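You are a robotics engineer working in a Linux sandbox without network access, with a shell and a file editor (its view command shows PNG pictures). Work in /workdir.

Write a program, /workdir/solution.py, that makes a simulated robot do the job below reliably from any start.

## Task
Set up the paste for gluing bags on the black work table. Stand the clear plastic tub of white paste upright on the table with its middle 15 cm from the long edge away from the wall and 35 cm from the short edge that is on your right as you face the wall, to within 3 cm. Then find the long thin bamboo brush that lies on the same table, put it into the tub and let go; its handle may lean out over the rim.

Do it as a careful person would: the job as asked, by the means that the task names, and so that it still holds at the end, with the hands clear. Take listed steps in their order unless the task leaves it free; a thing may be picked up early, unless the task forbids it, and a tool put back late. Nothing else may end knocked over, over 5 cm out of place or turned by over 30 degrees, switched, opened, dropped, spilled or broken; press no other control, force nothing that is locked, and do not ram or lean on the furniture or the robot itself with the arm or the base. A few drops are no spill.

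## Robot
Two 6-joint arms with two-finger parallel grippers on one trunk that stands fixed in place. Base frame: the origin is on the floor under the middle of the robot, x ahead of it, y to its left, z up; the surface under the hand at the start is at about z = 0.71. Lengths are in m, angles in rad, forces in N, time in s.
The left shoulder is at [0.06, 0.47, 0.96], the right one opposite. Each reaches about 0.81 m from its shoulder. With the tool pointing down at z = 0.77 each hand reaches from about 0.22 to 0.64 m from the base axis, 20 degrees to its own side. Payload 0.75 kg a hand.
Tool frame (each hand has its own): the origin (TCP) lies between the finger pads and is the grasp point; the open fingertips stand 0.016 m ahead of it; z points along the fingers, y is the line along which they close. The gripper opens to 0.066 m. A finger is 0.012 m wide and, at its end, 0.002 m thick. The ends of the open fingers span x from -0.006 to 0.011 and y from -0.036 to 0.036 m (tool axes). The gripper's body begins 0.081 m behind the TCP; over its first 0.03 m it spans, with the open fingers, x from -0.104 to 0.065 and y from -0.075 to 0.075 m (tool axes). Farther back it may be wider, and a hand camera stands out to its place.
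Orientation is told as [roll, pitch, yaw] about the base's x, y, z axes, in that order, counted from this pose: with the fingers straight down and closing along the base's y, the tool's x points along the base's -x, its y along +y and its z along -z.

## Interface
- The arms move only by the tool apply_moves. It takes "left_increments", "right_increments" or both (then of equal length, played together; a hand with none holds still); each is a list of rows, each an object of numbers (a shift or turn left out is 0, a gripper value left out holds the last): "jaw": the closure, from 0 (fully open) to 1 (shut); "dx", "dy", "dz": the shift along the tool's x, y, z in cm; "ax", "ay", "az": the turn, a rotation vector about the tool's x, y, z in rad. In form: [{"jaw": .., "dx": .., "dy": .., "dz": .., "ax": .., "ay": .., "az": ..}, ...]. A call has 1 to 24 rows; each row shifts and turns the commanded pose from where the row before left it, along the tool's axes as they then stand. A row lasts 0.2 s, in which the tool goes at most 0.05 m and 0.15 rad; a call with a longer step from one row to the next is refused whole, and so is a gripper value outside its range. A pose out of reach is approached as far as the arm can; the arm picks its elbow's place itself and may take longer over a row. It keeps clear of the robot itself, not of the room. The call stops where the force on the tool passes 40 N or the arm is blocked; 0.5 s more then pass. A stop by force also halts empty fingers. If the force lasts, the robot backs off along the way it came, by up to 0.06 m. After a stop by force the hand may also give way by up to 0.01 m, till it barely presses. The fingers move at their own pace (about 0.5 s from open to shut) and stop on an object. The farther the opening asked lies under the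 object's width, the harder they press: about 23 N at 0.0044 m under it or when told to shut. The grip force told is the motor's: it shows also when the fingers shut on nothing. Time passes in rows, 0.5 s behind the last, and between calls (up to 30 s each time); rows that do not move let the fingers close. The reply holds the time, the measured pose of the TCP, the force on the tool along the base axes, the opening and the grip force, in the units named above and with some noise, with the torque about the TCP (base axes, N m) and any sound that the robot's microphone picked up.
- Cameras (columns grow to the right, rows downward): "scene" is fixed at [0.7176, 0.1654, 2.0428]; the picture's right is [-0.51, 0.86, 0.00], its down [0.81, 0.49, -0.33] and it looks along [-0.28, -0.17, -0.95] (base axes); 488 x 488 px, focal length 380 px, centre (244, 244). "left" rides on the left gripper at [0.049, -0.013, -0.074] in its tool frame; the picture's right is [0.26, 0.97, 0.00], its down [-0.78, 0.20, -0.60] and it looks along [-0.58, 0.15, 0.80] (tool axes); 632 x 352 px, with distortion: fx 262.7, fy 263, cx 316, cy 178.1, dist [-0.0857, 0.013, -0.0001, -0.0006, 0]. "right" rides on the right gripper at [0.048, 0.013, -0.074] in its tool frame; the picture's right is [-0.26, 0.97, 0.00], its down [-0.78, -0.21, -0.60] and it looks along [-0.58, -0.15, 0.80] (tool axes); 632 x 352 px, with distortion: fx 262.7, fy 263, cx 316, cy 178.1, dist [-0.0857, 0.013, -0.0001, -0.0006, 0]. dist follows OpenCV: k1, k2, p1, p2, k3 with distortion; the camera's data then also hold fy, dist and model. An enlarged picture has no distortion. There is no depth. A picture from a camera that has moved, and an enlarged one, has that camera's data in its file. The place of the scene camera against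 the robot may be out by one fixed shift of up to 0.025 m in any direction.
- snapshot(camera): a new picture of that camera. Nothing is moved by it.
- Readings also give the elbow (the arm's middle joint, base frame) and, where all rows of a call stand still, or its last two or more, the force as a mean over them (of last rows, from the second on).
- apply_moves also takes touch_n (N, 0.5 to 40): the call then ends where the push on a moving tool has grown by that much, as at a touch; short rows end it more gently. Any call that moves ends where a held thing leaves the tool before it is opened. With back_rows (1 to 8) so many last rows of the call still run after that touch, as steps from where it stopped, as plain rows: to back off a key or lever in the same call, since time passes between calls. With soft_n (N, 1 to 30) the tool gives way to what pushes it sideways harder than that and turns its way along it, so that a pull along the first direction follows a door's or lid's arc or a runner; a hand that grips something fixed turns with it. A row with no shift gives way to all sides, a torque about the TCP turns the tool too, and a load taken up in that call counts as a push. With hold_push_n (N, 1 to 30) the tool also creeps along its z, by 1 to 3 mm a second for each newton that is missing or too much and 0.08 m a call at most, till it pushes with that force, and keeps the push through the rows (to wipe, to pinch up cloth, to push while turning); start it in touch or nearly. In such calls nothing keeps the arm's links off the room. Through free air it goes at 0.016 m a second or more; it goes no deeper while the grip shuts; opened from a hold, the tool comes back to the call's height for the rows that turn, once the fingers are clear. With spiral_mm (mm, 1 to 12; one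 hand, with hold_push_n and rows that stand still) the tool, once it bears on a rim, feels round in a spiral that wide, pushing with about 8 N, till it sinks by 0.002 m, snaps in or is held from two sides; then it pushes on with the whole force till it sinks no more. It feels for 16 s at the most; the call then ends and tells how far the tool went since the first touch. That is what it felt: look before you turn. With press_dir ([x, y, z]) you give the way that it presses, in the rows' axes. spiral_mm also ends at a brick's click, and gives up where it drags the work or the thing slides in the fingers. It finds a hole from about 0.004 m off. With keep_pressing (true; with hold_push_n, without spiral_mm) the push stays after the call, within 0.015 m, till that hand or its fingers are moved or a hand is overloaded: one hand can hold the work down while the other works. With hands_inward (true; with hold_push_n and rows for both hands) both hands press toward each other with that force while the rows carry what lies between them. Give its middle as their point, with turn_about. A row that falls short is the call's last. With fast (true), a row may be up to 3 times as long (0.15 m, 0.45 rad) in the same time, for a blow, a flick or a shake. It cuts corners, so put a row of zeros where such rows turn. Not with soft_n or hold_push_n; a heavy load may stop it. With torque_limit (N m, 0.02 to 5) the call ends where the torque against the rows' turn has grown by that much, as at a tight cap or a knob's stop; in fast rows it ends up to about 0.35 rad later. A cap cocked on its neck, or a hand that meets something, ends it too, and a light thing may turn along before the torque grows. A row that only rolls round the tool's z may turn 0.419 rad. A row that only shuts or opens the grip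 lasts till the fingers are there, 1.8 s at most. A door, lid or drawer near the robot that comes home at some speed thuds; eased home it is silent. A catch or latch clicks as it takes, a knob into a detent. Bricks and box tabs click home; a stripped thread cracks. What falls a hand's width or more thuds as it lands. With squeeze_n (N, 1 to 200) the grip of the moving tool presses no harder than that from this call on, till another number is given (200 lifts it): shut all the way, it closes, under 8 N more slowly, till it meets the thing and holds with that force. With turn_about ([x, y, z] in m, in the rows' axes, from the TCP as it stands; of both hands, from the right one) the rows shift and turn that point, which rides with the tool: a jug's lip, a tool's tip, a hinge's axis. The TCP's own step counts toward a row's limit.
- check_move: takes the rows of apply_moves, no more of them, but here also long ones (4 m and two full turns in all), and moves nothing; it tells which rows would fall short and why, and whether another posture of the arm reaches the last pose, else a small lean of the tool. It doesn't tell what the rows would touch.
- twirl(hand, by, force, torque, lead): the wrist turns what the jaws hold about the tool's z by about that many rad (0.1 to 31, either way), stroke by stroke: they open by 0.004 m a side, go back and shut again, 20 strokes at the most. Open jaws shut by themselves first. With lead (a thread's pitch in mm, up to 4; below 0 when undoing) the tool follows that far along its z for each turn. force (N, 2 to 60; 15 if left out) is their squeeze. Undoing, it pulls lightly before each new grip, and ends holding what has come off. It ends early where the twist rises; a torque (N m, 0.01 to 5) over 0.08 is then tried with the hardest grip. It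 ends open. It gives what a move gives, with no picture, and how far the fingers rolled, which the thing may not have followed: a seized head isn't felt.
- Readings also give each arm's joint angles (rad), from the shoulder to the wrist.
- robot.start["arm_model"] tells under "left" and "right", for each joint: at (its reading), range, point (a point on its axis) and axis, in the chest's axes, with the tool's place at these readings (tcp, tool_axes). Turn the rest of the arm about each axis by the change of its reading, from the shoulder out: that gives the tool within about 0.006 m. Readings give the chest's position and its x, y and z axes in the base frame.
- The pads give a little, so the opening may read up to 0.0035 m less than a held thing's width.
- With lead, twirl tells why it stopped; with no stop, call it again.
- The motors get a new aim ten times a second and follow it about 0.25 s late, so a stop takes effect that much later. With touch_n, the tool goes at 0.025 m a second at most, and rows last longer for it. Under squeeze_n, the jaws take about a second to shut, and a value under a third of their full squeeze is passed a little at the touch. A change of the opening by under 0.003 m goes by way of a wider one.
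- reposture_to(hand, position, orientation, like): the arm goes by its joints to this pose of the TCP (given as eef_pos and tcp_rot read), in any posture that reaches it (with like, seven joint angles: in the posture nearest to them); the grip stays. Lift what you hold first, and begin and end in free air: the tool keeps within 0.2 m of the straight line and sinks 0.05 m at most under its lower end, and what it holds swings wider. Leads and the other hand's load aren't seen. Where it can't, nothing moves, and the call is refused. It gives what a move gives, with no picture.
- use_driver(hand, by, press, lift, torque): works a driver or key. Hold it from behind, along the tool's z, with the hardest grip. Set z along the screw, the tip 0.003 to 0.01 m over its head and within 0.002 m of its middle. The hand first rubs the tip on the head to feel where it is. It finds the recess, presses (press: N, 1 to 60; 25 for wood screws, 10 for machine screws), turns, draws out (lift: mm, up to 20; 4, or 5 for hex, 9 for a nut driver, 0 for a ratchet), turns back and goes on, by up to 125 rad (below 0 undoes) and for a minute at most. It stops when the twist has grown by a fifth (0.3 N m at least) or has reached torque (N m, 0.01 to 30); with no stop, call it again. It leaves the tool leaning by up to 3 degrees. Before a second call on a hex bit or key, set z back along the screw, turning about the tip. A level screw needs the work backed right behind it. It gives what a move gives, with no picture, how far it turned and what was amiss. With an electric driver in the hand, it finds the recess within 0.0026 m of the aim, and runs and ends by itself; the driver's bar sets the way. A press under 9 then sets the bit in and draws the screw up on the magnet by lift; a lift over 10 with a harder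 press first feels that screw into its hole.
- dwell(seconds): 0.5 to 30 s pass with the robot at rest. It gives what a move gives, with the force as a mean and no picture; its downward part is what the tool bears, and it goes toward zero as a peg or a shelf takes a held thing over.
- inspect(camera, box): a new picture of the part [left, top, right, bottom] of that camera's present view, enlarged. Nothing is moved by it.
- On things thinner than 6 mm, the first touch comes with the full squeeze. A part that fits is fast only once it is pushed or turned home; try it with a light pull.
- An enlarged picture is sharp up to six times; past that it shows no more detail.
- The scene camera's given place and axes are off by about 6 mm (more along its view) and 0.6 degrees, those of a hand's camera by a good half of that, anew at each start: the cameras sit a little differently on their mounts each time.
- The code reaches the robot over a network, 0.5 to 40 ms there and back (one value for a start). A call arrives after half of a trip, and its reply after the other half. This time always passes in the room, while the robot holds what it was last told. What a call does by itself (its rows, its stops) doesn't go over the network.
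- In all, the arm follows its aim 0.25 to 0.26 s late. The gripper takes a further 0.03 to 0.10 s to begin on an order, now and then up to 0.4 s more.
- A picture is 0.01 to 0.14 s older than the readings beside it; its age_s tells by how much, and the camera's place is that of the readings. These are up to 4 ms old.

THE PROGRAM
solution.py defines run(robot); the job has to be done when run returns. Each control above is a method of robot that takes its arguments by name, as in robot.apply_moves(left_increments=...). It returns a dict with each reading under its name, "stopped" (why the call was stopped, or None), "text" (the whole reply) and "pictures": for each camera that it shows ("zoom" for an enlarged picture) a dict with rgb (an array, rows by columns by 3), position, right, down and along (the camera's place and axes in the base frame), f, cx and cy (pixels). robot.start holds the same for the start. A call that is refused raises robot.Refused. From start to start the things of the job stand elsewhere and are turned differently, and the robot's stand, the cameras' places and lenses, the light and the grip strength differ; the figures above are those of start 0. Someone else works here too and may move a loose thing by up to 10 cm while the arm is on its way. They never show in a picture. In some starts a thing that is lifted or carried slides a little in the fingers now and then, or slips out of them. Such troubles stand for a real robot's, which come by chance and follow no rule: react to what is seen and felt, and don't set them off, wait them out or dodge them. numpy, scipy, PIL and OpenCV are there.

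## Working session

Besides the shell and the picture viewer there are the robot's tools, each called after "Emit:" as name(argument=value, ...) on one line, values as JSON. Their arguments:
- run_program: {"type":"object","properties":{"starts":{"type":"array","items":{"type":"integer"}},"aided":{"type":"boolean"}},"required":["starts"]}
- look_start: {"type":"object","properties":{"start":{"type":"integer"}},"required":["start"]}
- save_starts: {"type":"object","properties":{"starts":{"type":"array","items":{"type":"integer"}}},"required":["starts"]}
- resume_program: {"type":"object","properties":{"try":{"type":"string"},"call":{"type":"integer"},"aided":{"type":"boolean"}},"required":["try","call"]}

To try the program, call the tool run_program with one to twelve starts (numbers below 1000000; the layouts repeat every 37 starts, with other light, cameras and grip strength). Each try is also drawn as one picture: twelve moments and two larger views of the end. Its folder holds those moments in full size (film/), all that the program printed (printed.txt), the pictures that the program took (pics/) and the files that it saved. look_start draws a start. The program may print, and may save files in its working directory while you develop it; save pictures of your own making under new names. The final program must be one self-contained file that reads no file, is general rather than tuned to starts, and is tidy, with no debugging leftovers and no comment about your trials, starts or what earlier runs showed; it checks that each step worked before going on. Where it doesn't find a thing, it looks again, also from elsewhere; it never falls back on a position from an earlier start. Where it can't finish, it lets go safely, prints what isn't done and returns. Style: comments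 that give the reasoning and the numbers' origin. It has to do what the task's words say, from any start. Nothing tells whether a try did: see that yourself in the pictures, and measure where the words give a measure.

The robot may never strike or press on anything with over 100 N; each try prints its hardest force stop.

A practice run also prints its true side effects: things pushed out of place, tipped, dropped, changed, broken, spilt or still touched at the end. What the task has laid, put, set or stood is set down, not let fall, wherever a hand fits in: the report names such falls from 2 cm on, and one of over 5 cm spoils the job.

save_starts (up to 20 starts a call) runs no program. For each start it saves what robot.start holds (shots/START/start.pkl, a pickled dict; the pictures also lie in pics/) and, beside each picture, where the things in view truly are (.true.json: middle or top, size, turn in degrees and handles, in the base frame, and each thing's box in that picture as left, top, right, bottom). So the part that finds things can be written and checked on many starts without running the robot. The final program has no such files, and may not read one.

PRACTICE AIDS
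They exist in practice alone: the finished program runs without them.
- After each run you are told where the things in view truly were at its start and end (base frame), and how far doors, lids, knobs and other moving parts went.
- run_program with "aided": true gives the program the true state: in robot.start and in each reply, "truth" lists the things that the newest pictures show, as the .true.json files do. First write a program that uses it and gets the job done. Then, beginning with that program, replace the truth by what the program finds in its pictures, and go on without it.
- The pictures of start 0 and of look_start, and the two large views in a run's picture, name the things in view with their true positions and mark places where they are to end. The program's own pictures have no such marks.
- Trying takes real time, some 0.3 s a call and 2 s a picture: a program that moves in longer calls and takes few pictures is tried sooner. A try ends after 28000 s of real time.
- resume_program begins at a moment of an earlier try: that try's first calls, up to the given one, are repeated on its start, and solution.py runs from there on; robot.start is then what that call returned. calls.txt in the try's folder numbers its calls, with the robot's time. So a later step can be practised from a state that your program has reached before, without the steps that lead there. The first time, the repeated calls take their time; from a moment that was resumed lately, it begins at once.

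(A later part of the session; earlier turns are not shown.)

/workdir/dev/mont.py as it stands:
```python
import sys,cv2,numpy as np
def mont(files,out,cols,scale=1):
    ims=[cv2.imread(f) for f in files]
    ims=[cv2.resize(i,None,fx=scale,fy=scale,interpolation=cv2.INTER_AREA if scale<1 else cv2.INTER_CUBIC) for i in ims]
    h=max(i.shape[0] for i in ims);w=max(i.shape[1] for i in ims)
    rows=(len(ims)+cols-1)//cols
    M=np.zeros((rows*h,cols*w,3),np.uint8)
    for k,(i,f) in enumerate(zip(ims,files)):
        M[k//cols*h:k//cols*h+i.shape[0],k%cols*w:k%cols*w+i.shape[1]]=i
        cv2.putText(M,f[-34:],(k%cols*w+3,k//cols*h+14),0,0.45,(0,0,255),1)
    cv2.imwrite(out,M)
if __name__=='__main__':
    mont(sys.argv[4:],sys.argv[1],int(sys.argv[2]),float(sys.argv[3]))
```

View /workdir/dev/m1.png

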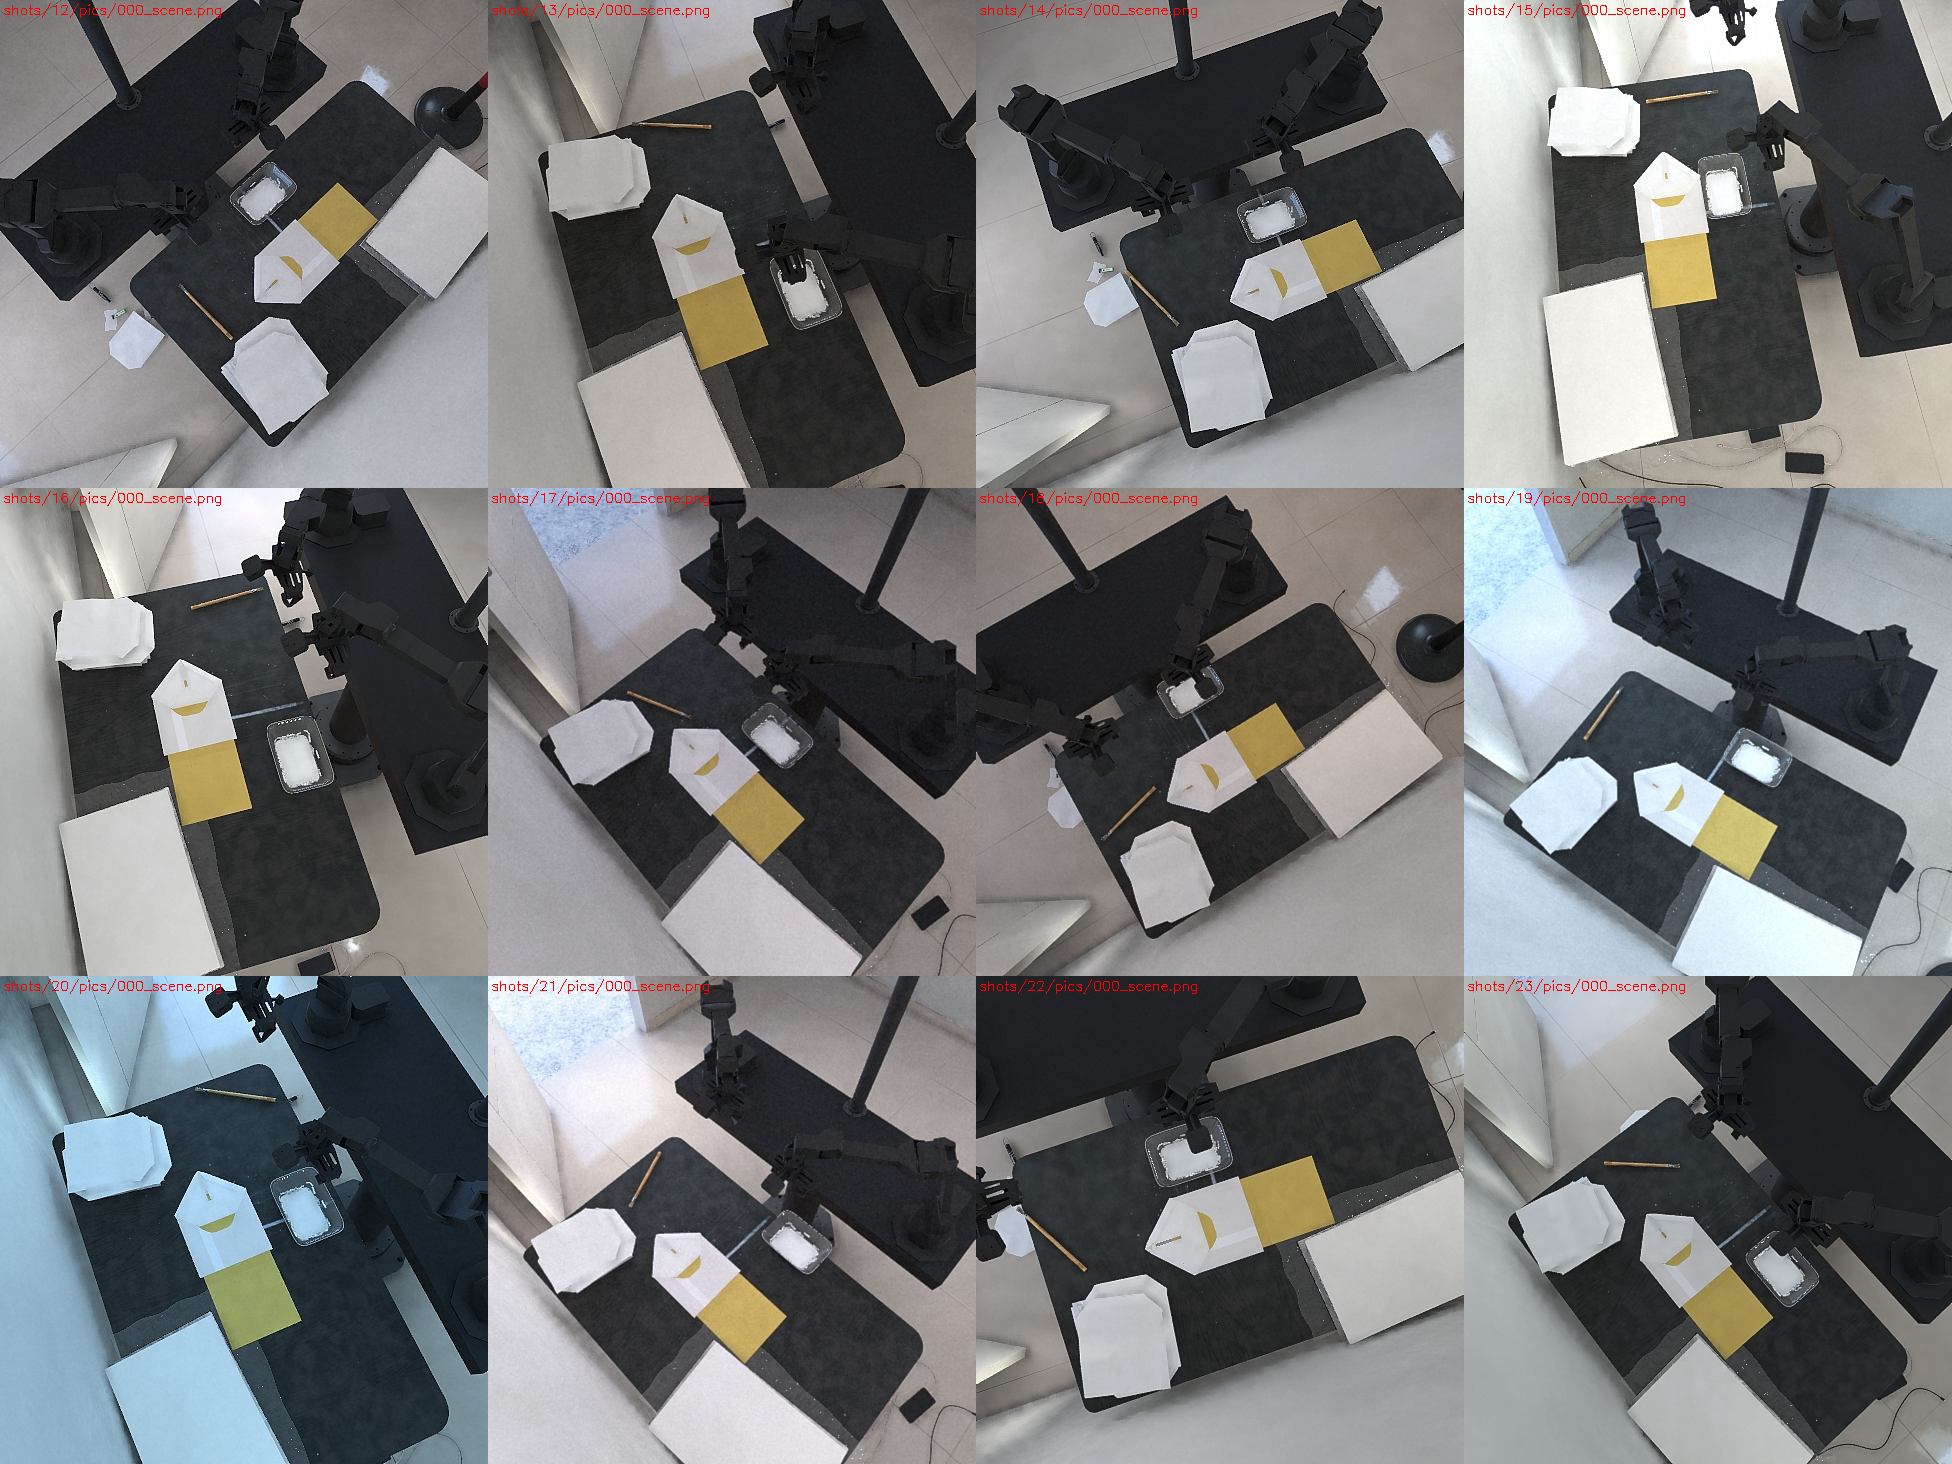

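View /workdir/dev/m2.png

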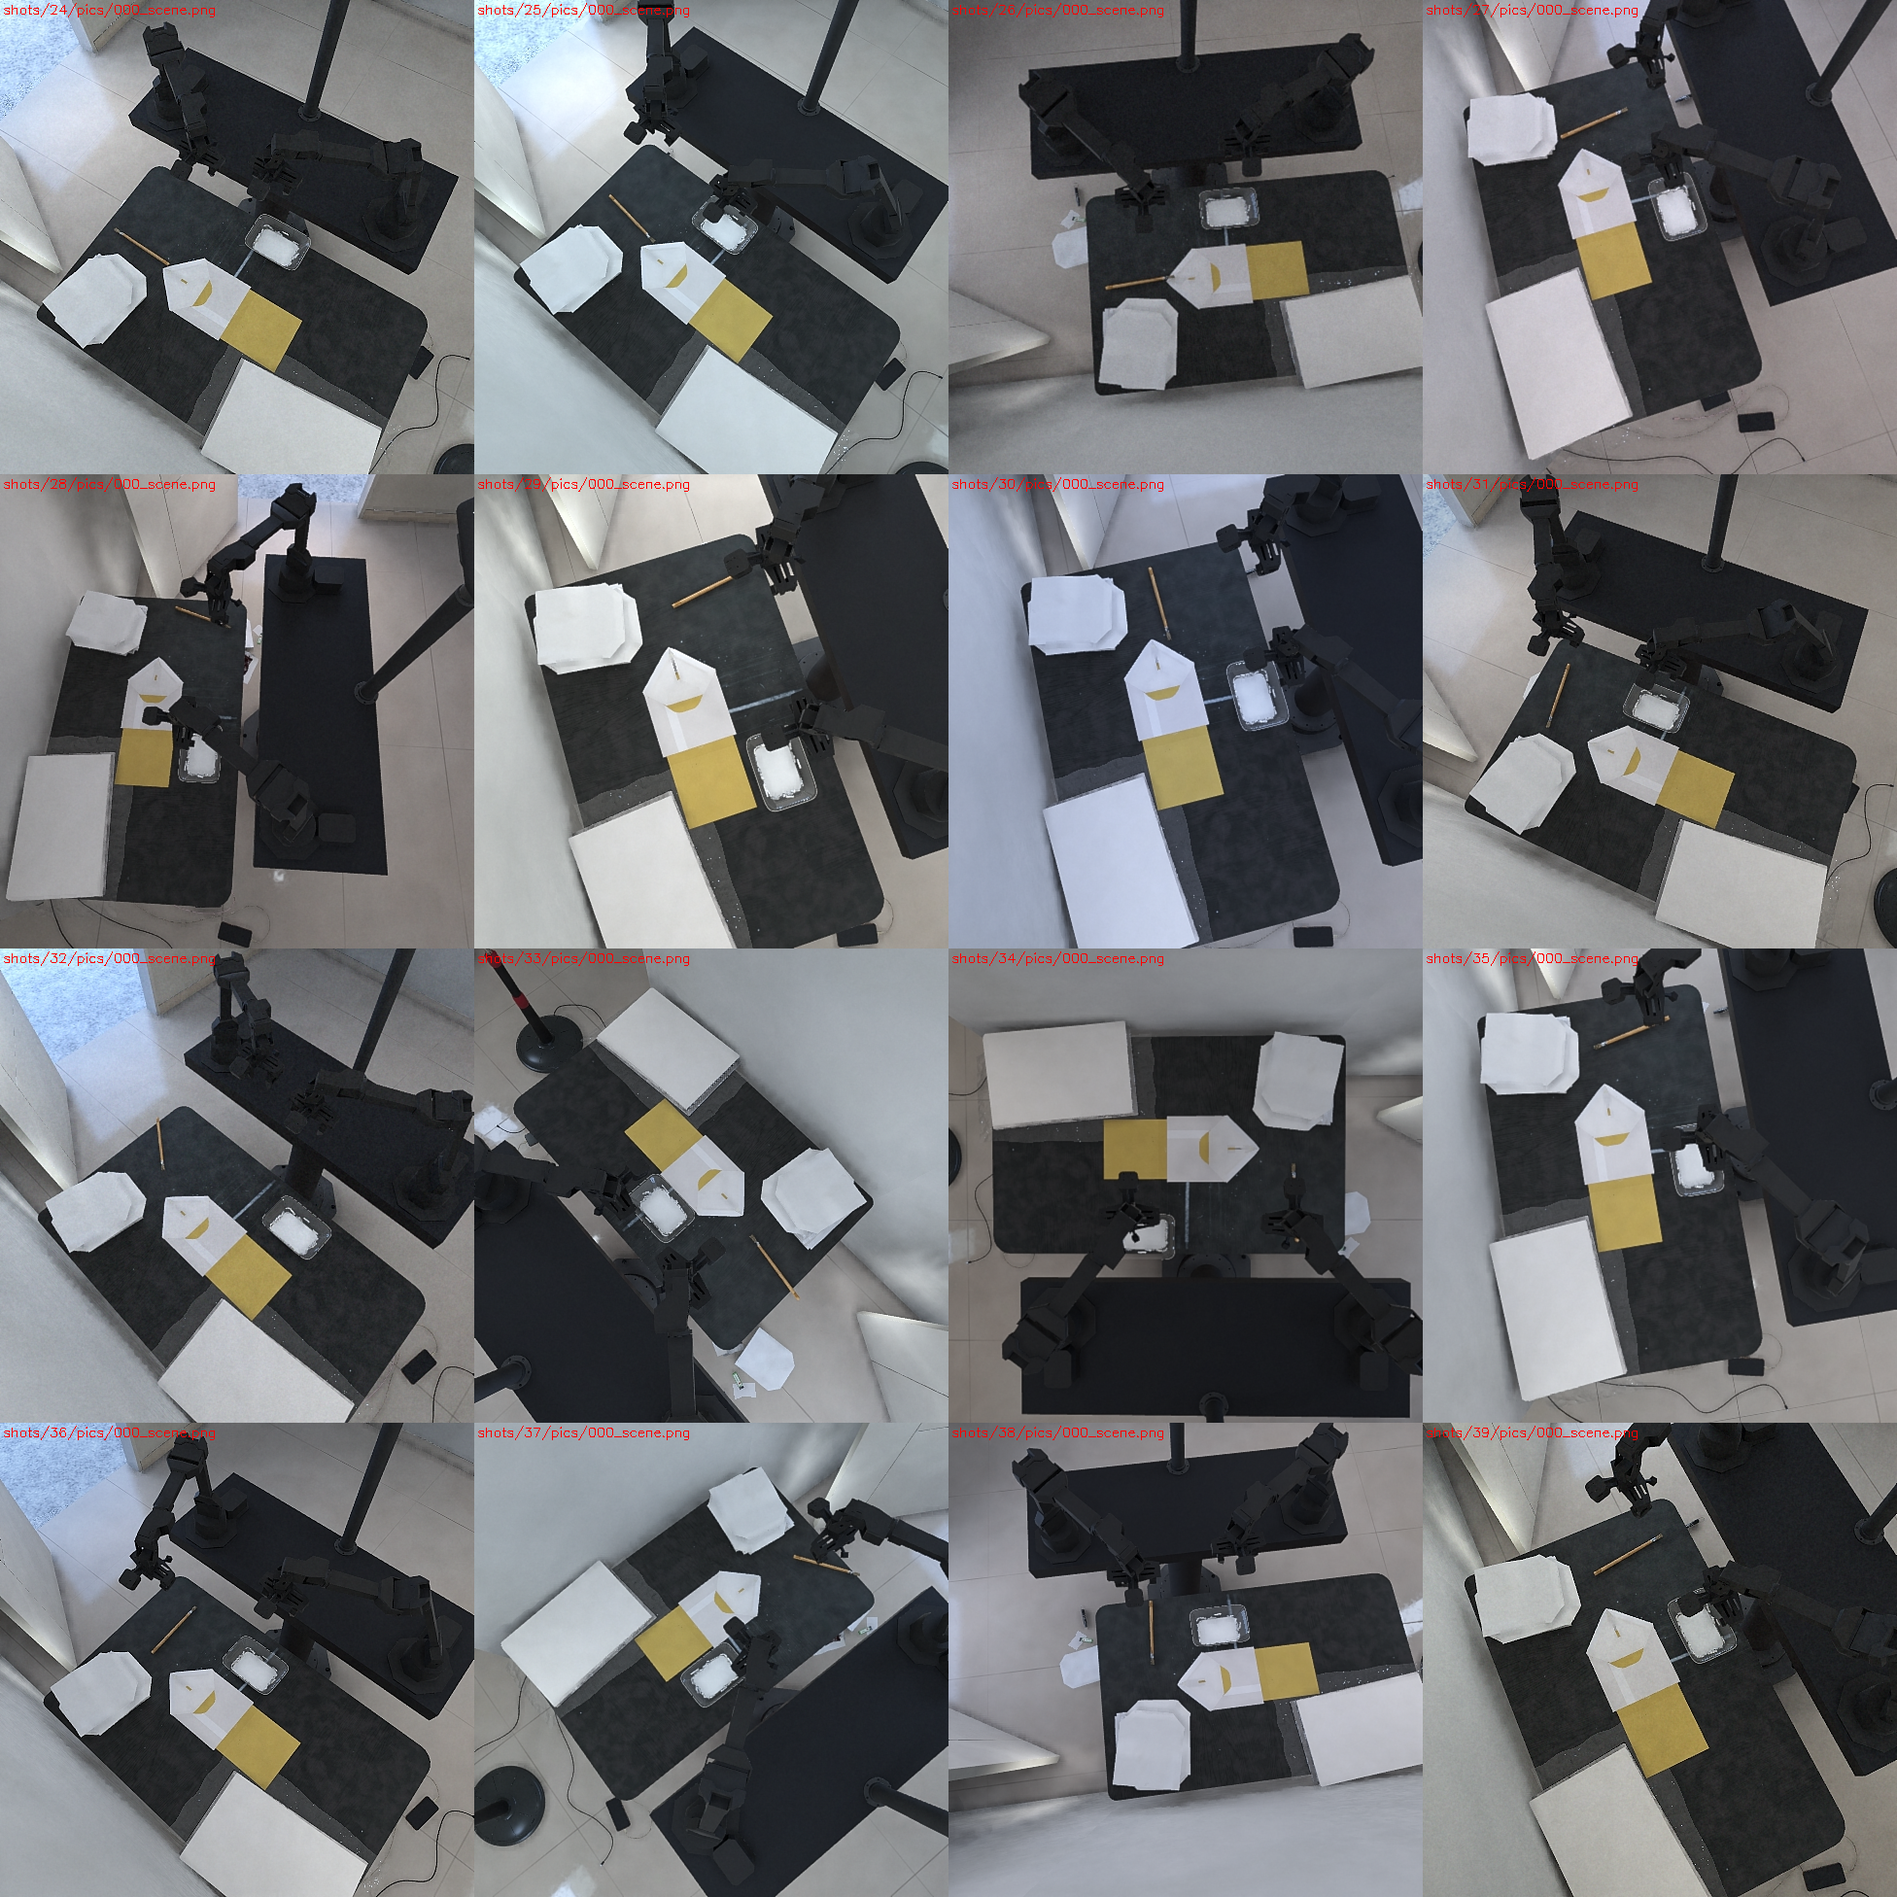

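```bash
cd /workdir; cat > dev/lib0.py <<'E'
import numpy as np, cv2, pickle, time
from scipy.spatial.transform import Rotation as Rot
R0=np.diag([-1.,1.,-1.])
def rot_of(rpy): return Rot.from_euler('xyz',rpy).as_matrix()@R0
def rpy_of(R): return Rot.from_matrix(R@R0).as_euler('xyz')
np.set_printoptions(precision=4,suppress=True,linewidth=200)
class Bot:
    def __init__(s,robot):
        s.r=robot; s.last=robot.start; s.log=[]
    def pose(s,h): return np.array(s.last[h+'_eef_pos']),rot_of(s.last[h+'_tcp_rot'])
    def rows(s,p0,R0_,p1,R1,step=0.04,turn=0.12,jaw=None):
        rv=Rot.from_matrix(R0_.T@R1).as_rotvec()
        n=int(max(1,np.ceil(np.linalg.norm(p1-p0)/step),np.ceil(np.linalg.norm(rv)/turn)))
        out=[]
        for i in range(n):
            Ri=R0_@Rot.from_rotvec(rv*i/n).as_matrix()
            d=Ri.T@(p1-p0)/n*100
            r=dict(dx=d[0],dy=d[1],dz=d[2],ax=rv[0]/n,ay=rv[1]/n,az=rv[2]/n)
            r={k:float(v) for k,v in r.items()}
            if jaw is not None: r['jaw']=jaw
            out.append(r)
        return out
    def play(s,h,rows,**kw):
        for i in range(0,len(rows),24):
            s.last=s.r.apply_moves(**{h+'_increments':rows[i:i+24]},**kw)
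            s.keep(s.last)
            if s.last['stopped']: break
        return s.last
    def keep(s,r): s.log.append({k:v for k,v in r.items()})
    def go(s,h,p,R,step=0.04,jaw=None,**kw):
        p0,Ra=s.pose(h)
        s.play(h,s.rows(p0,Ra,np.array(p,float),R,step=step,jaw=jaw),**kw)
        s.show(h,p,R)
    def show(s,h,p=None,R=None):
        q,Q=s.pose(h);l=s.last
        e='' if p is None else f'err {(q-p)*1000} rot {np.degrees(Rot.from_matrix(Q@R.T).as_rotvec()).round(1)}'
        print(f"{len(s.log)} t={l['clock']} {h} {q} {e} F {l[h+'_ft_force']} open {l[h+'_opening']} grip {l[h+'_grip_force']} stop {l['stopped']} pics {list(l.get('pictures',{}))}")
    def save(s,name='log.pkl'):
        pickle.dump(s.log,open(name,'wb'))
def proj(cam,P):
    d=np.atleast_2d(P)-cam['position']
    return np.c_[cam['cx']+cam['f']*(d@cam['right'])/(d@cam['along']),cam['cy']+cam['f']*(d@cam['down'])/(d@cam['along'])]
def thing(r,name):
    tr=r['truth']
    if isinstance(tr,dict): tr=tr['things']
    for t in tr:
        if t['name']==name: return t
E
cat > dev/e1.py <<'E'
def run(robot):
    b=Bot(robot)
    print(robot.start['truth'])
    tub=np.array(thing(robot.start,'clear paste tub')['centre']); br=np.array(thing(robot.start,'bamboo paste brush')['centre'])
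    D=rot_of([0,0,0])
    t=time.time()
    b.go('left',[0.25,0.62,1.05],D)
    print(b.last['text']); print(b.last.keys()); print('real',time.time()-t)
    b.play('left',[{}]); b.show('left')
    b.play('left',[{}]); b.show('left')
    b.go('left',[0.25,0.62,1.05],D)
    b.go('right',[0.2,-0.7,1.05],D)
    r=robot.snapshot(camera='scene'); b.keep(r); print(r['text'])
    cam=r['pictures']['scene']
    for c,w in((tub,45),(br,45)):
        u,v=proj(cam,c)[0]
        r=robot.inspect(camera='scene',box=[int(u-w),int(v-w),int(u+w),int(v+w)]); b.keep(r); print(r['text'],{k:(v.shape if k=='rgb' else v) for k,v in r['pictures']['zoom'].items()})
    b.go('left',tub+[0,0,0.2],D)
    b.go('left',tub+[-0.12,0,0.12],D)
    r=robot.snapshot(camera='left'); b.keep(r)
    b.go('left',tub+[-0.02,0.2,0.15],rot_of([0,0,-np.pi/2]))
    b.go('left',tub+[-0.0,0.15,0.03],rot_of([0,0,-np.pi/2]))
    r=robot.snapshot(camera='left'); b.keep(r)
    r=robot.inspect(camera='left',box=[200,60,500,260]); b.keep(r);print({k:(v.shape if k=='rgb' else v) for k,v in r['pictures']['zoom'].items()})
    b.go('right',br+[0,0,0.1],rot_of([0,0,np.radians(35)]))
    r=robot.snapshot(camera='right'); b.keep(r)
    print(robot.check_move(left_increments=[{'dy':-80}]))
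    b.save()
E
cat dev/lib0.py dev/e1.py > solution.py
```

```text
(no output)
```

Emit:
run_program(starts=[0], aided=true)

```text
start 0: the program ran to its end; ended at 21 s after 18 calls; force stops 0; side effects: none; picture: runs/003_start0/film.png
truly, at the start (base frame, m): clear paste tub middle [0.402, 0.165, 0.745], turned -90.0 degrees; black work table top [0.61, 0.1, 0.71], turned -90.0 degrees; bamboo paste brush middle [0.472, -0.434, 0.715], turned -145.0 degrees; unfinished paper bag middle [0.598, -0.035, 0.712], its own corners [[0.594, -0.1, 0.716], [0.602, -0.1, 0.716], [0.703, 0.1, 0.711], [0.493, 0.1, 0.711]], 85% lying open
truly, at the end (base frame, m): clear paste tub middle [0.402, 0.165, 0.745], turned -90.0 degrees; black work table top [0.61, 0.1, 0.71], turned -90.0 degrees; bamboo paste brush middle [0.472, -0.434, 0.715], turned -145.0 degrees; yellow card former middle [0.598, 0.092, 0.711], turned 0.0 degrees; paper bag middle [0.772, -0.298, 0.79], its own corners [[0.705, -0.286, 0.792], [0.704, -0.294, 0.792], [0.891, -0.419, 0.79], [0.916, -0.21, 0.789]], 81% lying open; paper bag middle [0.803, -0.347, 0.718], turned 86.0 degrees; paper bag middle [0.808, -0.328, 0.793], its own corners [[0.741, -0.318, 0.794], [0.743, -0.31, 0.794], [0.96, -0.253, 0.792], [0.916, -0.459, 0.788]], 80% lying open; paper bag middle [0.81, -0.344, 0.724], turned 87.0 degrees; paper bag middle [0.808, -0.332, 0.73], turned 84.0 degrees; paper bag middle [0.811, -0.354, 0.713], turned 88.0 degrees; paper bag middle [0.812, -0.33, 0.741], turned 85.0 degrees; paper bag middle [0.81, -0.329, 0.735], turned 84.0 degrees; paper bag middle [0.814, -0.327, 0.746], turned 86.0 degrees; paper bag middle [0.815, -0.315, 0.763], turned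 83.0 degrees; paper bag middle [0.821, -0.329, 0.752], turned 86.0 degrees; paper bag middle [0.817, -0.305, 0.769], turned 81.0 degrees
.138, 0.071], 'yaw': -90.0, 'tilt': 0, 'foot_top_z': [0.71, 0.781]}, {'name': 'black work table', 'top': [0.61, 0.1, 0.71], 'size': [1.16, 0.717], 'yaw': -90.0}, {'name': 'bamboo paste brush', 'centre': [0.472, -0.434, 0.715], 'size': [0.26, 0.012, 0.011], 'yaw': -145.0, 'tilt': 0, 'foot_top_z': [0.709, 0.721]}, {'name': 'yellow card former', 'centre': [0.598, 0.092, 0.711], 'size': [0.201, 0.445, 0.001], 'yaw': 0.0, 'tilt': 0, 'foot_top_z': [0.71, 0.712]}, {'name': 'paper bag', 'centre': [0.772, -0.298, 0.79], 'corners': [[0.916, -0.21, 0.789], [0.67, -0.222, 0.791], [0.692, -0.395, 0.79], [0.891, -0.419, 0.79]], 'top_z': 0.795, 'own_corners': [[0.705, -0.286, 0.792], [0.704, -0.294, 0.792], [0.891, -0.419, 0.79], [0.916, -0.21, 0.789]], 'lies_open': 0.81}, {'name': 'paper bag', 'centre': [0.803, -0.347, 0.718], 'size': [0.21, 0.242, 0.006], 'yaw': 86.0, 'tilt': 0, 'foot_top_z': [0.715, 0.721]}, {'name': 'paper bag', 'centre': [0.808, -0.328, 0.793], 'corners': [[0.96, -0.253, 0.792], [0.713, -0.244, 0.798], [0.687, -0.367, 0.798], [0.916, -0.459, 0.788]], 'top_z': 0.801, 'own_corners': [[0.741, -0.318, 0.794], [0.743, -0.31, 0.794], [0.96, -0.253, 0.792], [0.916, -0.459, 0.788]], 'lies_open': 0.8}, {'name': 'paper bag', 'centre': [0.81, -0.344, 0.724], 'size': [0.21, 0.242, 0.006], 'yaw': 87.0, 'tilt': 0, 'foot_top_z': [0.721, 0.727]}, {'name': 'paper bag', 'centre': [0.808, -0.332, 0.73], 'size': [0.21, 0.242, 0.006], 'yaw': 84.0, 'tilt': 0, 'foot_top_z': [0.727, 0.732]}, {'name': 'paper bag', 'centre': [0.811, -0.354, 0.713], 'size': [0.21, 0.242, 0.006], 'yaw': 88.0, 'tilt': 0, 'foot_top_z': [0.71, 0.716]}, {'name': 'paper bag', 'centre':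 [0.812, -0.33, 0.741], 'size': [0.21, 0.242, 0.006], 'yaw': 85.0, 'tilt': 0, 'foot_top_z': [0.738, 0.744]}, {'name': 'paper bag', 'centre': [0.81, -0.329, 0.735], 'size': [0.21, 0.242, 0.006], 'yaw': 84.0, 'tilt': 0, 'foot_top_z': [0.732, 0.738]}, {'name': 'paper bag', 'centre': [0.814, -0.327, 0.746], 'size': [0.21, 0.242, 0.006], 'yaw': 86.0, 'tilt': 0, 'foot_top_z': [0.743, 0.749]}, {'name': 'paper bag', 'centre': [0.815, -0.315, 0.763], 'size': [0.21, 0.242, 0.006], 'yaw': 83.0, 'tilt': 0, 'foot_top_z': [0.76, 0.766]}, {'name': 'paper bag', 'centre': [0.821, -0.329, 0.752], 'size': [0.21, 0.242, 0.006], 'yaw': 86.0, 'tilt': 0, 'foot_top_z': [0.749, 0.755]}, {'name': 'paper bag', 'centre': [0.817, -0.305, 0.769], 'size': [0.21, 0.242, 0.006], 'yaw': 81.0, 'tilt': 0, 'foot_top_z': [0.766, 0.772]}], 'pictures': {}}
```

```bash
cd /workdir; ls runs/003_start0 runs/003_start0/pics; cut -c1-600 runs/003_start0/printed.txt; cat runs/003_start0/calls.txt | cut -c1-200
```

```text
runs/003_start0:
calls.txt
film
film.png
log.pkl
pics
printed.txt
solution.py

runs/003_start0/pics:
000_left.json
000_left.png
000_right.json
000_right.png
000_scene.json
000_scene.png
007_scene.json
007_scene.png
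008_zoom.json
008_zoom.png
009_zoom.json
009_zoom.png
012_left.json
012_left.png
016_left.json
016_left.png
017_zoom.json
017_zoom.png
019_right.json
019_right.png
[{'name': 'clear paste tub', 'centre': [0.402, 0.165, 0.745], 'size': [0.203, 0.138, 0.071], 'yaw': -90.0, 'tilt': 0, 'foot_top_z': [0.71, 0.781]}, {'name': 'black work table', 'top': [0.61, 0.1, 0.71], 'size': [1.16, 0.717], 'yaw': -90.0}, {'name': 'bamboo paste brush', 'centre': [0.472, -0.434, 0.715], 'size': [0.26, 0.012, 0.011], 'yaw': -145.0, 'tilt': 0, 'foot_top_z': [0.709, 0.721]}, {'name': 'unfinished paper bag', 'centre': [0.598, -0.035, 0.712], 'corners': [[0.703, -0.1, 0.712], [0.703, 0.1, 0.711], [0.493, 0.1, 0.711], [0.503, -0.111, 0.711]], 'top_z': 0.718, 'own_corners': [[0.594,
1 t=3.3 left [0.248  0.6165 1.0444] err [-2.  -3.5 -5.6] rot [-1.5  0.2 -0.4] F [-5.9, -5.9, -6.2] open 0.066 grip 0.1 stop None pics []
clock: 3.3
left_eef_pos: [0.248, 0.6165, 1.0444]
left_tcp_rot: [-0.026, 0.004, -0.007]
left_ft_force: [-5.9, -5.9, -6.2]
left_ft_torque: [-0.18, 0.31, -0.03]
left_opening: 0.066
left_grip_force: 0.1
left_joint angles: [-0.677, -0.384, 0.0, 2.009, 0.017, 1.538, -0.684]
left_elbow: [0.0149, 0.4341, 1.2597]
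right_eef_pos: [0.3708, -0.1942, 1.0067]
right_tcp_rot: [-0.01, 0.007, 0.0]
right_ft_force: [-4.3, -3.8, -1.8]
right_ft_torque: [0.29, -0.24, 0.02]
right_opening: 0.066
right_grip_force: 0.1
right_joint angles: [0.728, 0.208, 0.0, 1.48, -0.002, 1.466, 0.726]
right_elbow: [0.1501, -0.3899, 1.241]
left joints allow a turn about the tool's z of: [2.269, -3.665]
chest position: [-0.0001, -0.0002, 0.9601]
chest axes: [[1.0, 0.0, 0.0], [0.0, 1.0, 0.0], [0.0, 0.0, 1.0]]
dict_keys(['stopped', 'text', 'clock', 'left_eef_pos', 'left_tcp_rot', 'left_ft_force', 'left_ft_torque', 'left_opening', 'left_grip_force', 'left_joint angles', 'left_elbow', 'right_eef_pos', 'right_tcp_rot', 'right_ft_force', 'right_ft_torque', 'right_opening', 'right_grip_force', 'right_joint angles', 'right_elbow', "left joints allow a turn about the tool's z of", 'chest position', 'chest axes', 'truth', 'pictures'])
real 7.158774137496948
2 t=4.1 left [0.2482 0.6181 1.0449]  F [-6.7, -7.8, -6.1] open 0.066 grip 0.2 stop None pics []
3 t=4.8 left [0.2484 0.6183 1.0451]  F [-5.4, -6.9, -4.7] open 0.066 grip 0.0 stop None pics []
4 t=5.5 left [0.2493 0.6208 1.0481] err [-0.7  0.8 -1.9] rot [-0.5  0.1  0.3] F [-6.7, -3.6, -5.6] open 0.066 grip 0.1 stop None pics []
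5 t=8.8 right [ 0.1995 -0.6965  1.0432] err [-0.5  3.5 -6.8] rot [ 1.1 -0.4  0.3] F [-4.1, 7.9, -5.7] open 0.066 grip 0.1 stop None pics []
taken
5.42 times; it has an f, cx and cy of its own {'position': array([0.7176, 0.1654, 2.0428]), 'right': array([-0.5146,  0.8574,  0.    ]), 'down': array([ 0.8109,  0.4867, -0.3251]), 'along': array([-0.2787, -0.1673, -0.9457]), 'f': 2062.3, 'cx': -5.4, 'cy': -10.8, 'age_s': 0.095, 'rgb': (488, 488, 3)}
5.42 times; it has an f, cx and cy of its own {'position': array([0.7176, 0.1654, 2.0428]), 'right': array([-0.5146,  0.8574,  0.    ]), 'down': array([ 0.8109,  0.4867, -0.3251]), 'along': array([-0.2787, -0.1673, -0.9457]), 'f': 2062.3, 'cx': 807.9, 'cy': 330.8, 'age_s': 0.059, 'rgb': (488, 488, 3)}
9 t=12.0 left [0.4013 0.1726 0.9399] err [-0.7  7.6 -5.1] rot [ 1.   0.1 -0.1] F [-12.4, 11.1, -3.1] open 0.066 grip 0.0 stop None pics []
10 t=13.3 left [0.286  0.1633 0.8568] err [ 4.  -1.7 -8.2] rot [ 1.7  0.3 -0.2] F [9.7, -11.6, -3.4] open 0.066 grip 0.1 stop None pics []
12 t=16.7 left [0.3744 0.363  0.8888] err [-7.6 -2.  -6.2] rot [-0.9  1.   0.3] F [-1.6, 0.1, -10.1] open 0.066 grip 0.1 stop None pics []
13 t=18.0 left [0.4058 0.3168 0.7869] err [ 3.8  1.8 11.9] rot [-0.5 -0.8 -0.2] F [-10.4, 5.2, 2.5] open 0.066 grip 0.1 stop None pics []
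{'position': array([0.3925, 0.3655, 0.8594]), 'right': array([0.9676, 0.252 , 0.011 ]), 'down': array([ 0.1939, -0.7713,  0.6062]), 'along': array([ 0.1613, -0.5844, -0.7953]), 'f': 435.7, 'cx': 252.9, 'cy': 208.0, 'age_s': 0.033, 'rgb': (351, 632, 3)}
16 t=20.9 right [ 0.4674 -0.4387  0.816 ] err [-4.6 -4.7  1. ] rot [-0.3  0.9 -0.4] F [-11.8, -2.2, 4.9] open 0.066 grip 0.0 stop None pics []
{'stopped': None, 'text': "left hand would fall short: row 1 (row 1: the arm would meet the robot's body; short by 0.628 m and 0.0 rad; another posture of the arm reaches the last pose)", 'left hand would fall short': "row 1 (row 1: the arm would meet the robot's body; short by 0.628 m and 0.0 rad; another posture of the arm reaches the last pose)", 'truth': [{'name': 'clear paste tub', 'centre': [0.402, 0.165, 0.745], 'size': [0.203, 0.138, 0.071], 'yaw': -90.0, 'tilt': 0, 'foot_top_z': [0.71, 0.781]}, {'name': 'black work table', 'top': [0.61, 0.1, 0.71], 'size': [1.16, 0.717], 'yaw': -90.0}
1 3.3 s apply_moves
2 4.1 s apply_moves
3 4.8 s apply_moves
4 5.5 s apply_moves
5 8.8 s apply_moves
6 8.8 s snapshot
7 8.9 s inspect
8 8.9 s inspect
9 12.0 s apply_moves
10 13.3 s apply_moves
11 13.3 s snapshot
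12 16.7 s apply_moves
13 18.0 s apply_moves
14 18.0 s snapshot
15 18.0 s inspect
16 20.9 s apply_moves
17 21.0 s snapshot
18 21.0 s check_move
```

```bash
cd /workdir; d=runs/003_start0/pics; python3 dev/mont.py dev/m1.png 3 1 $d/007_scene.png $d/008_zoom.png $d/009_zoom.png $d/012_left.png $d/016_left.png $d/017_zoom.png $d/019_right.png
```

```text
(no output)
```

View /workdir/dev/m1.png

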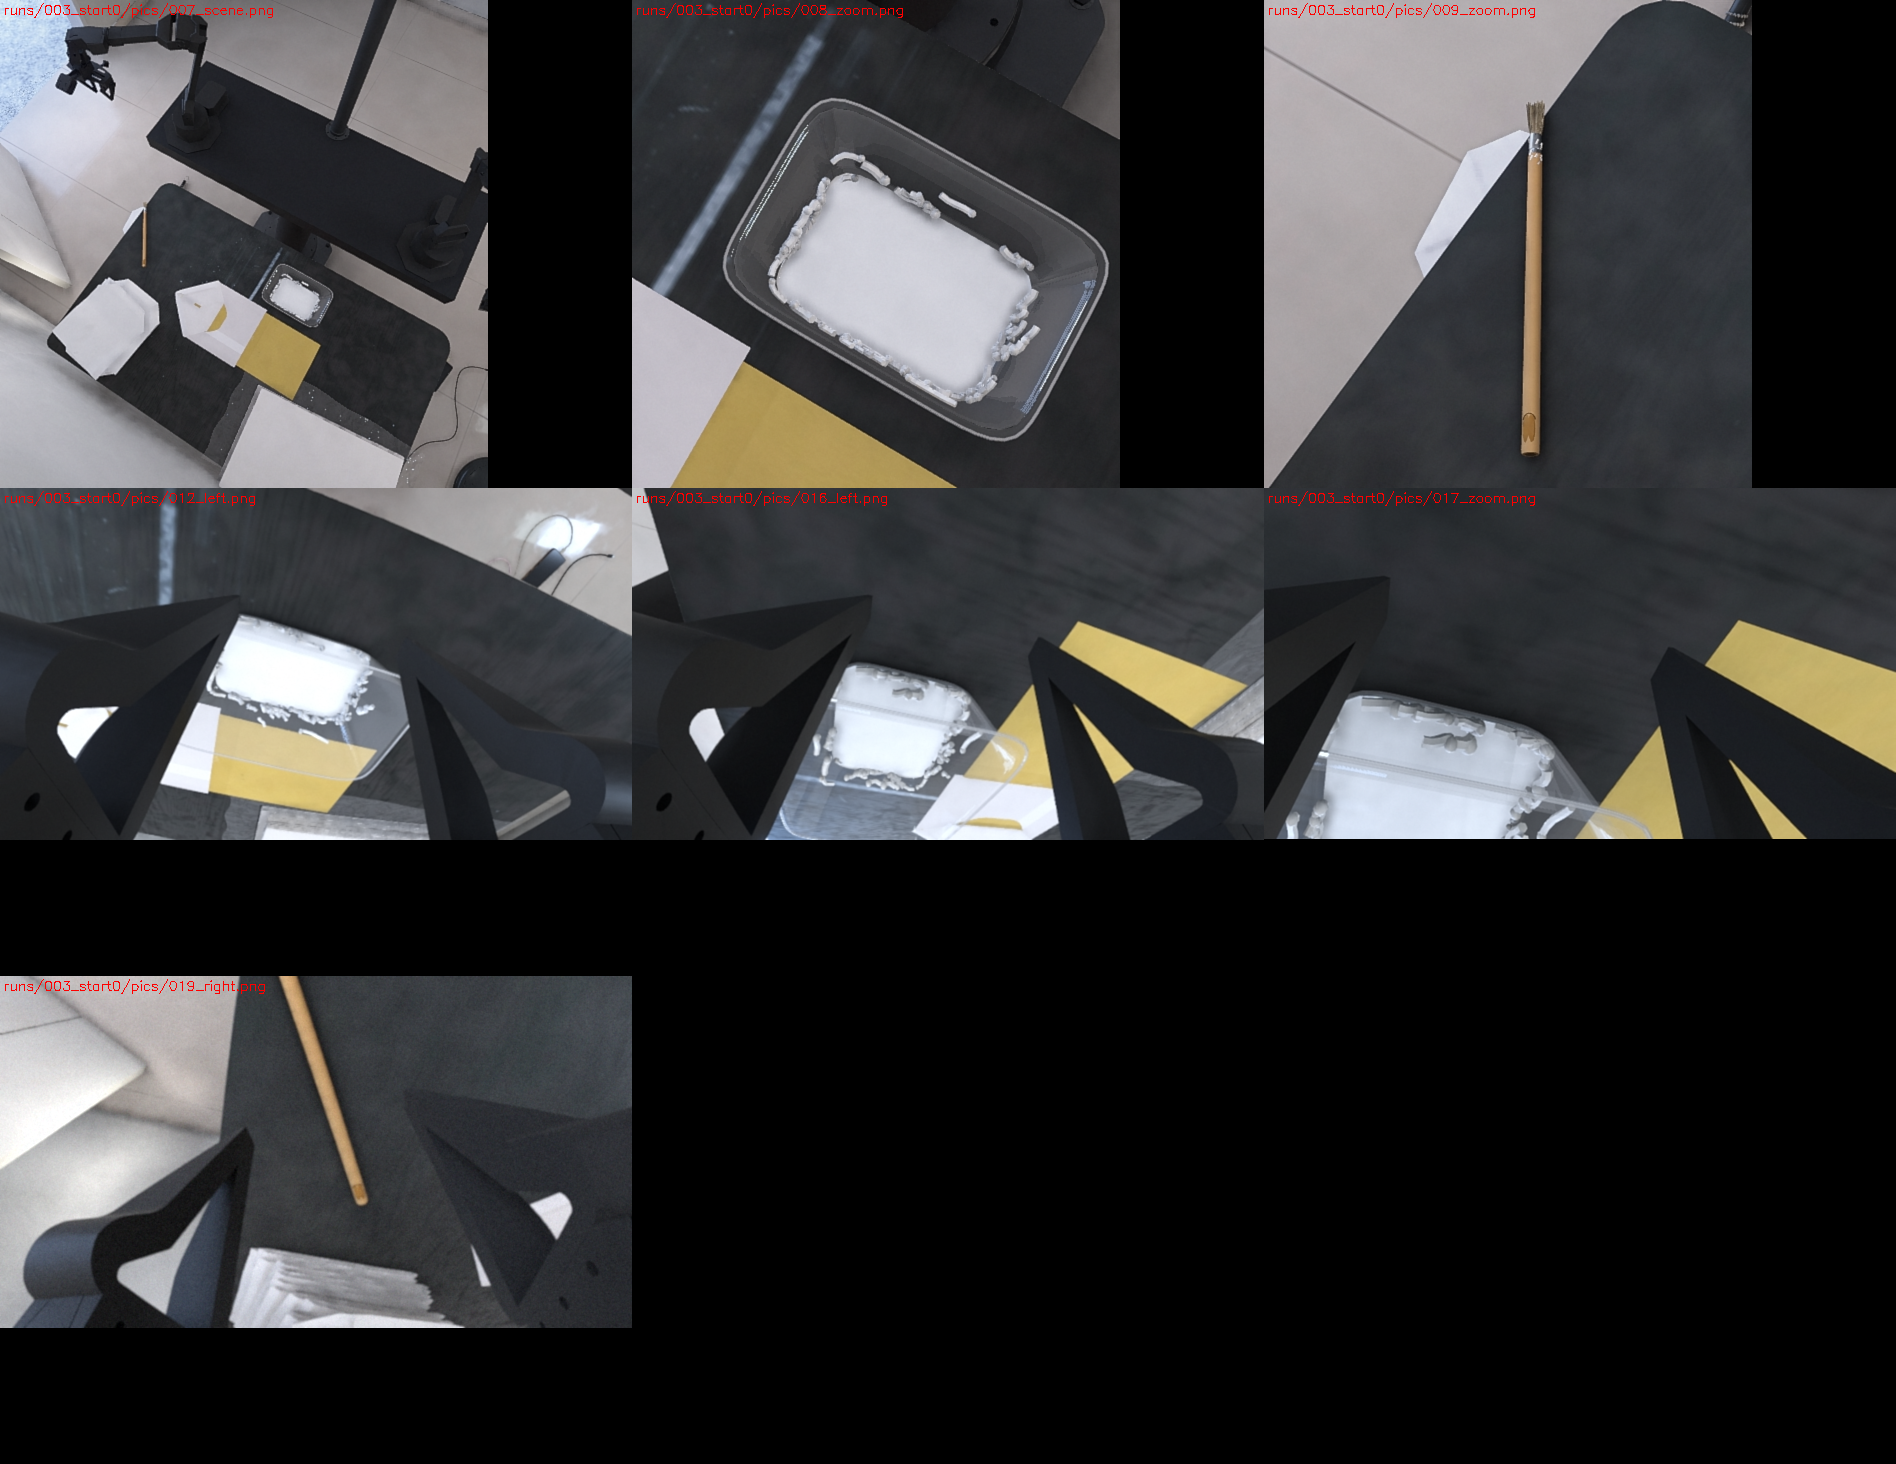

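```bash
cd /workdir; cat > dev/ortho.py <<'E'
import sys; sys.path.insert(0,'dev')
from lib0 import *
import json
def truth(i):
    T={}
    for c in('left','right','scene'):
        for t in json.load(open(f'shots/{i}/pics/000_{c}.true.json'))['things']: T[t['name']]=t
    return T
def start(i): return pickle.load(open(f'shots/{i}/start.pkl','rb'))
if __name__=='__main__':
    acc=[]
    for i in range(40):
        s=start(i);T=truth(i);tb=T['black work table'];cam=s['pictures']['scene']
        a=np.radians(tb['yaw']+90);u=np.array([np.cos(a),np.sin(a),0]);v=np.array([-np.sin(a),np.cos(a),0])
        U,V=np.meshgrid(np.arange(-0.5,0.5,0.001),np.arange(-0.75,0.75,0.001),indexing='ij')
        P=np.array(tb['top'])+U[...,None]*u+V[...,None]*v
        px=proj(cam,P.reshape(-1,3)).reshape(*U.shape,2).astype(np.float32)
        im=cv2.remap(cam['rgb'],px[...,0]-.5,px[...,1]-.5,cv2.INTER_LINEAR)
        acc.append(im)
        p=proj(cam,np.array(T['clear paste tub']['centre']))[0]
    M=np.median(acc,0).astype(np.uint8)
    for (a,b,c) in((0.37,0.6,(0,255,0)),(0.3585,0.58,(255,0,0))):
        cv2.rectangle(M,(int(750-b*1000),int(500-a*1000)),(int(750+b*1000),int(500+a*1000)),c,1)
    cv2.imwrite('dev/m1.png',M[...,::-1])
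    pickle.dump([cv2.resize(a,None,fx=.25,fy=.25,interpolation=cv2.INTER_AREA) for a in acc],open('/tmp/o.pkl','wb'))
E
python3 dev/ortho.py
```

```text
(no output)
```

View /workdir/dev/m1.png

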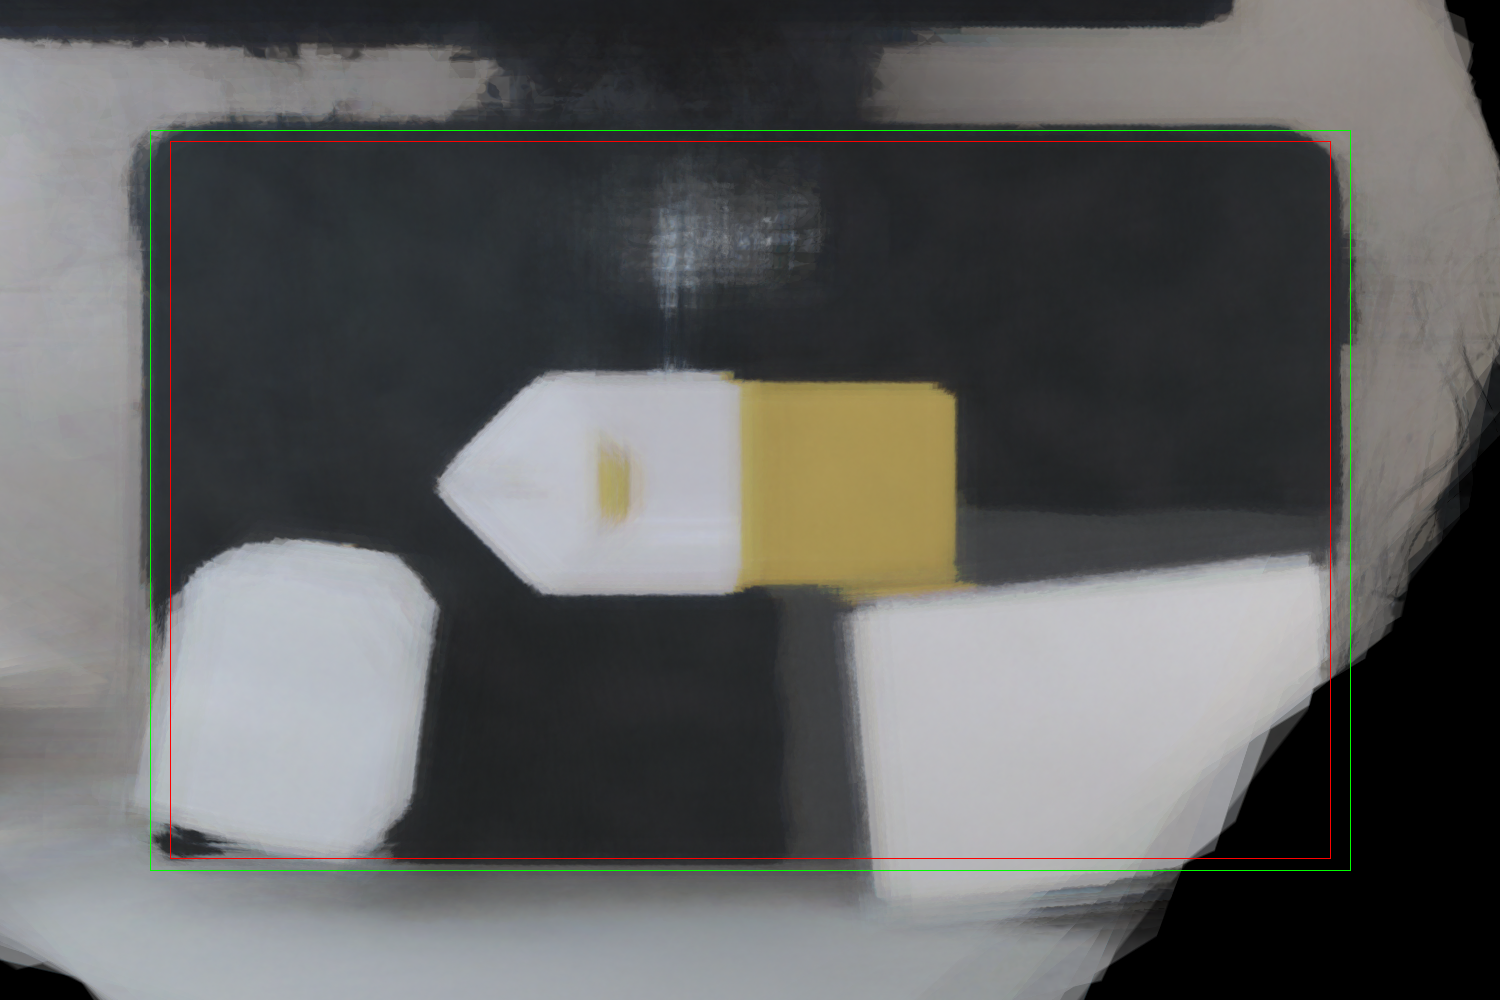

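```bash
cd /workdir; cat > dev/geo.py <<'E'
import sys; sys.path.insert(0,'dev')
from lib0 import *
L=pickle.load(open('runs/003_start0/log.pkl','rb'))
Z=[l['pictures']['zoom'] for l in L if 'zoom' in l['pictures']]
def ortho(cam,c,yaw,hw,hh,res):
    u=np.array([np.cos(yaw),np.sin(yaw),0]);v=np.array([np.sin(yaw),-np.cos(yaw),0])
    U,V=np.meshgrid(np.arange(-hw,hw,res),np.arange(-hh,hh,res))
    P=np.array(c)+U[...,None]*u+V[...,None]*v
    px=proj(cam,P.reshape(-1,3)).reshape(*U.shape,2).astype(np.float32)
    im=cv2.remap(cam['rgb'],px[...,0]-.5,px[...,1]-.5,cv2.INTER_CUBIC).copy()
    for k in np.arange(-0.2,0.21,0.01):
        x=int(round((k+hw)/res));y=int(round((k+hh)/res))
        big=abs(round(k*100))%5==0
        cv2.line(im,(x,0),(x,14 if big else 7),(255,0,0));cv2.line(im,(0,y),(14 if big else 7,y),(255,0,0))
    return im
a=ortho(Z[0],[0.402,0.165,0.781],np.pi/2,0.15,0.1,0.0004)
b=ortho(Z[0],[0.402,0.165,0.717],np.pi/2,0.15,0.1,0.0004)
c=ortho(Z[1],[0.472,-0.434,0.715],np.radians(-145),0.15,0.04,0.0002)
cv2.imwrite('dev/m1.png',np.vstack([np.hstack([a,b]),c])[...,::-1])
E
python3 dev/geo.py
```

```text
(no output)
```

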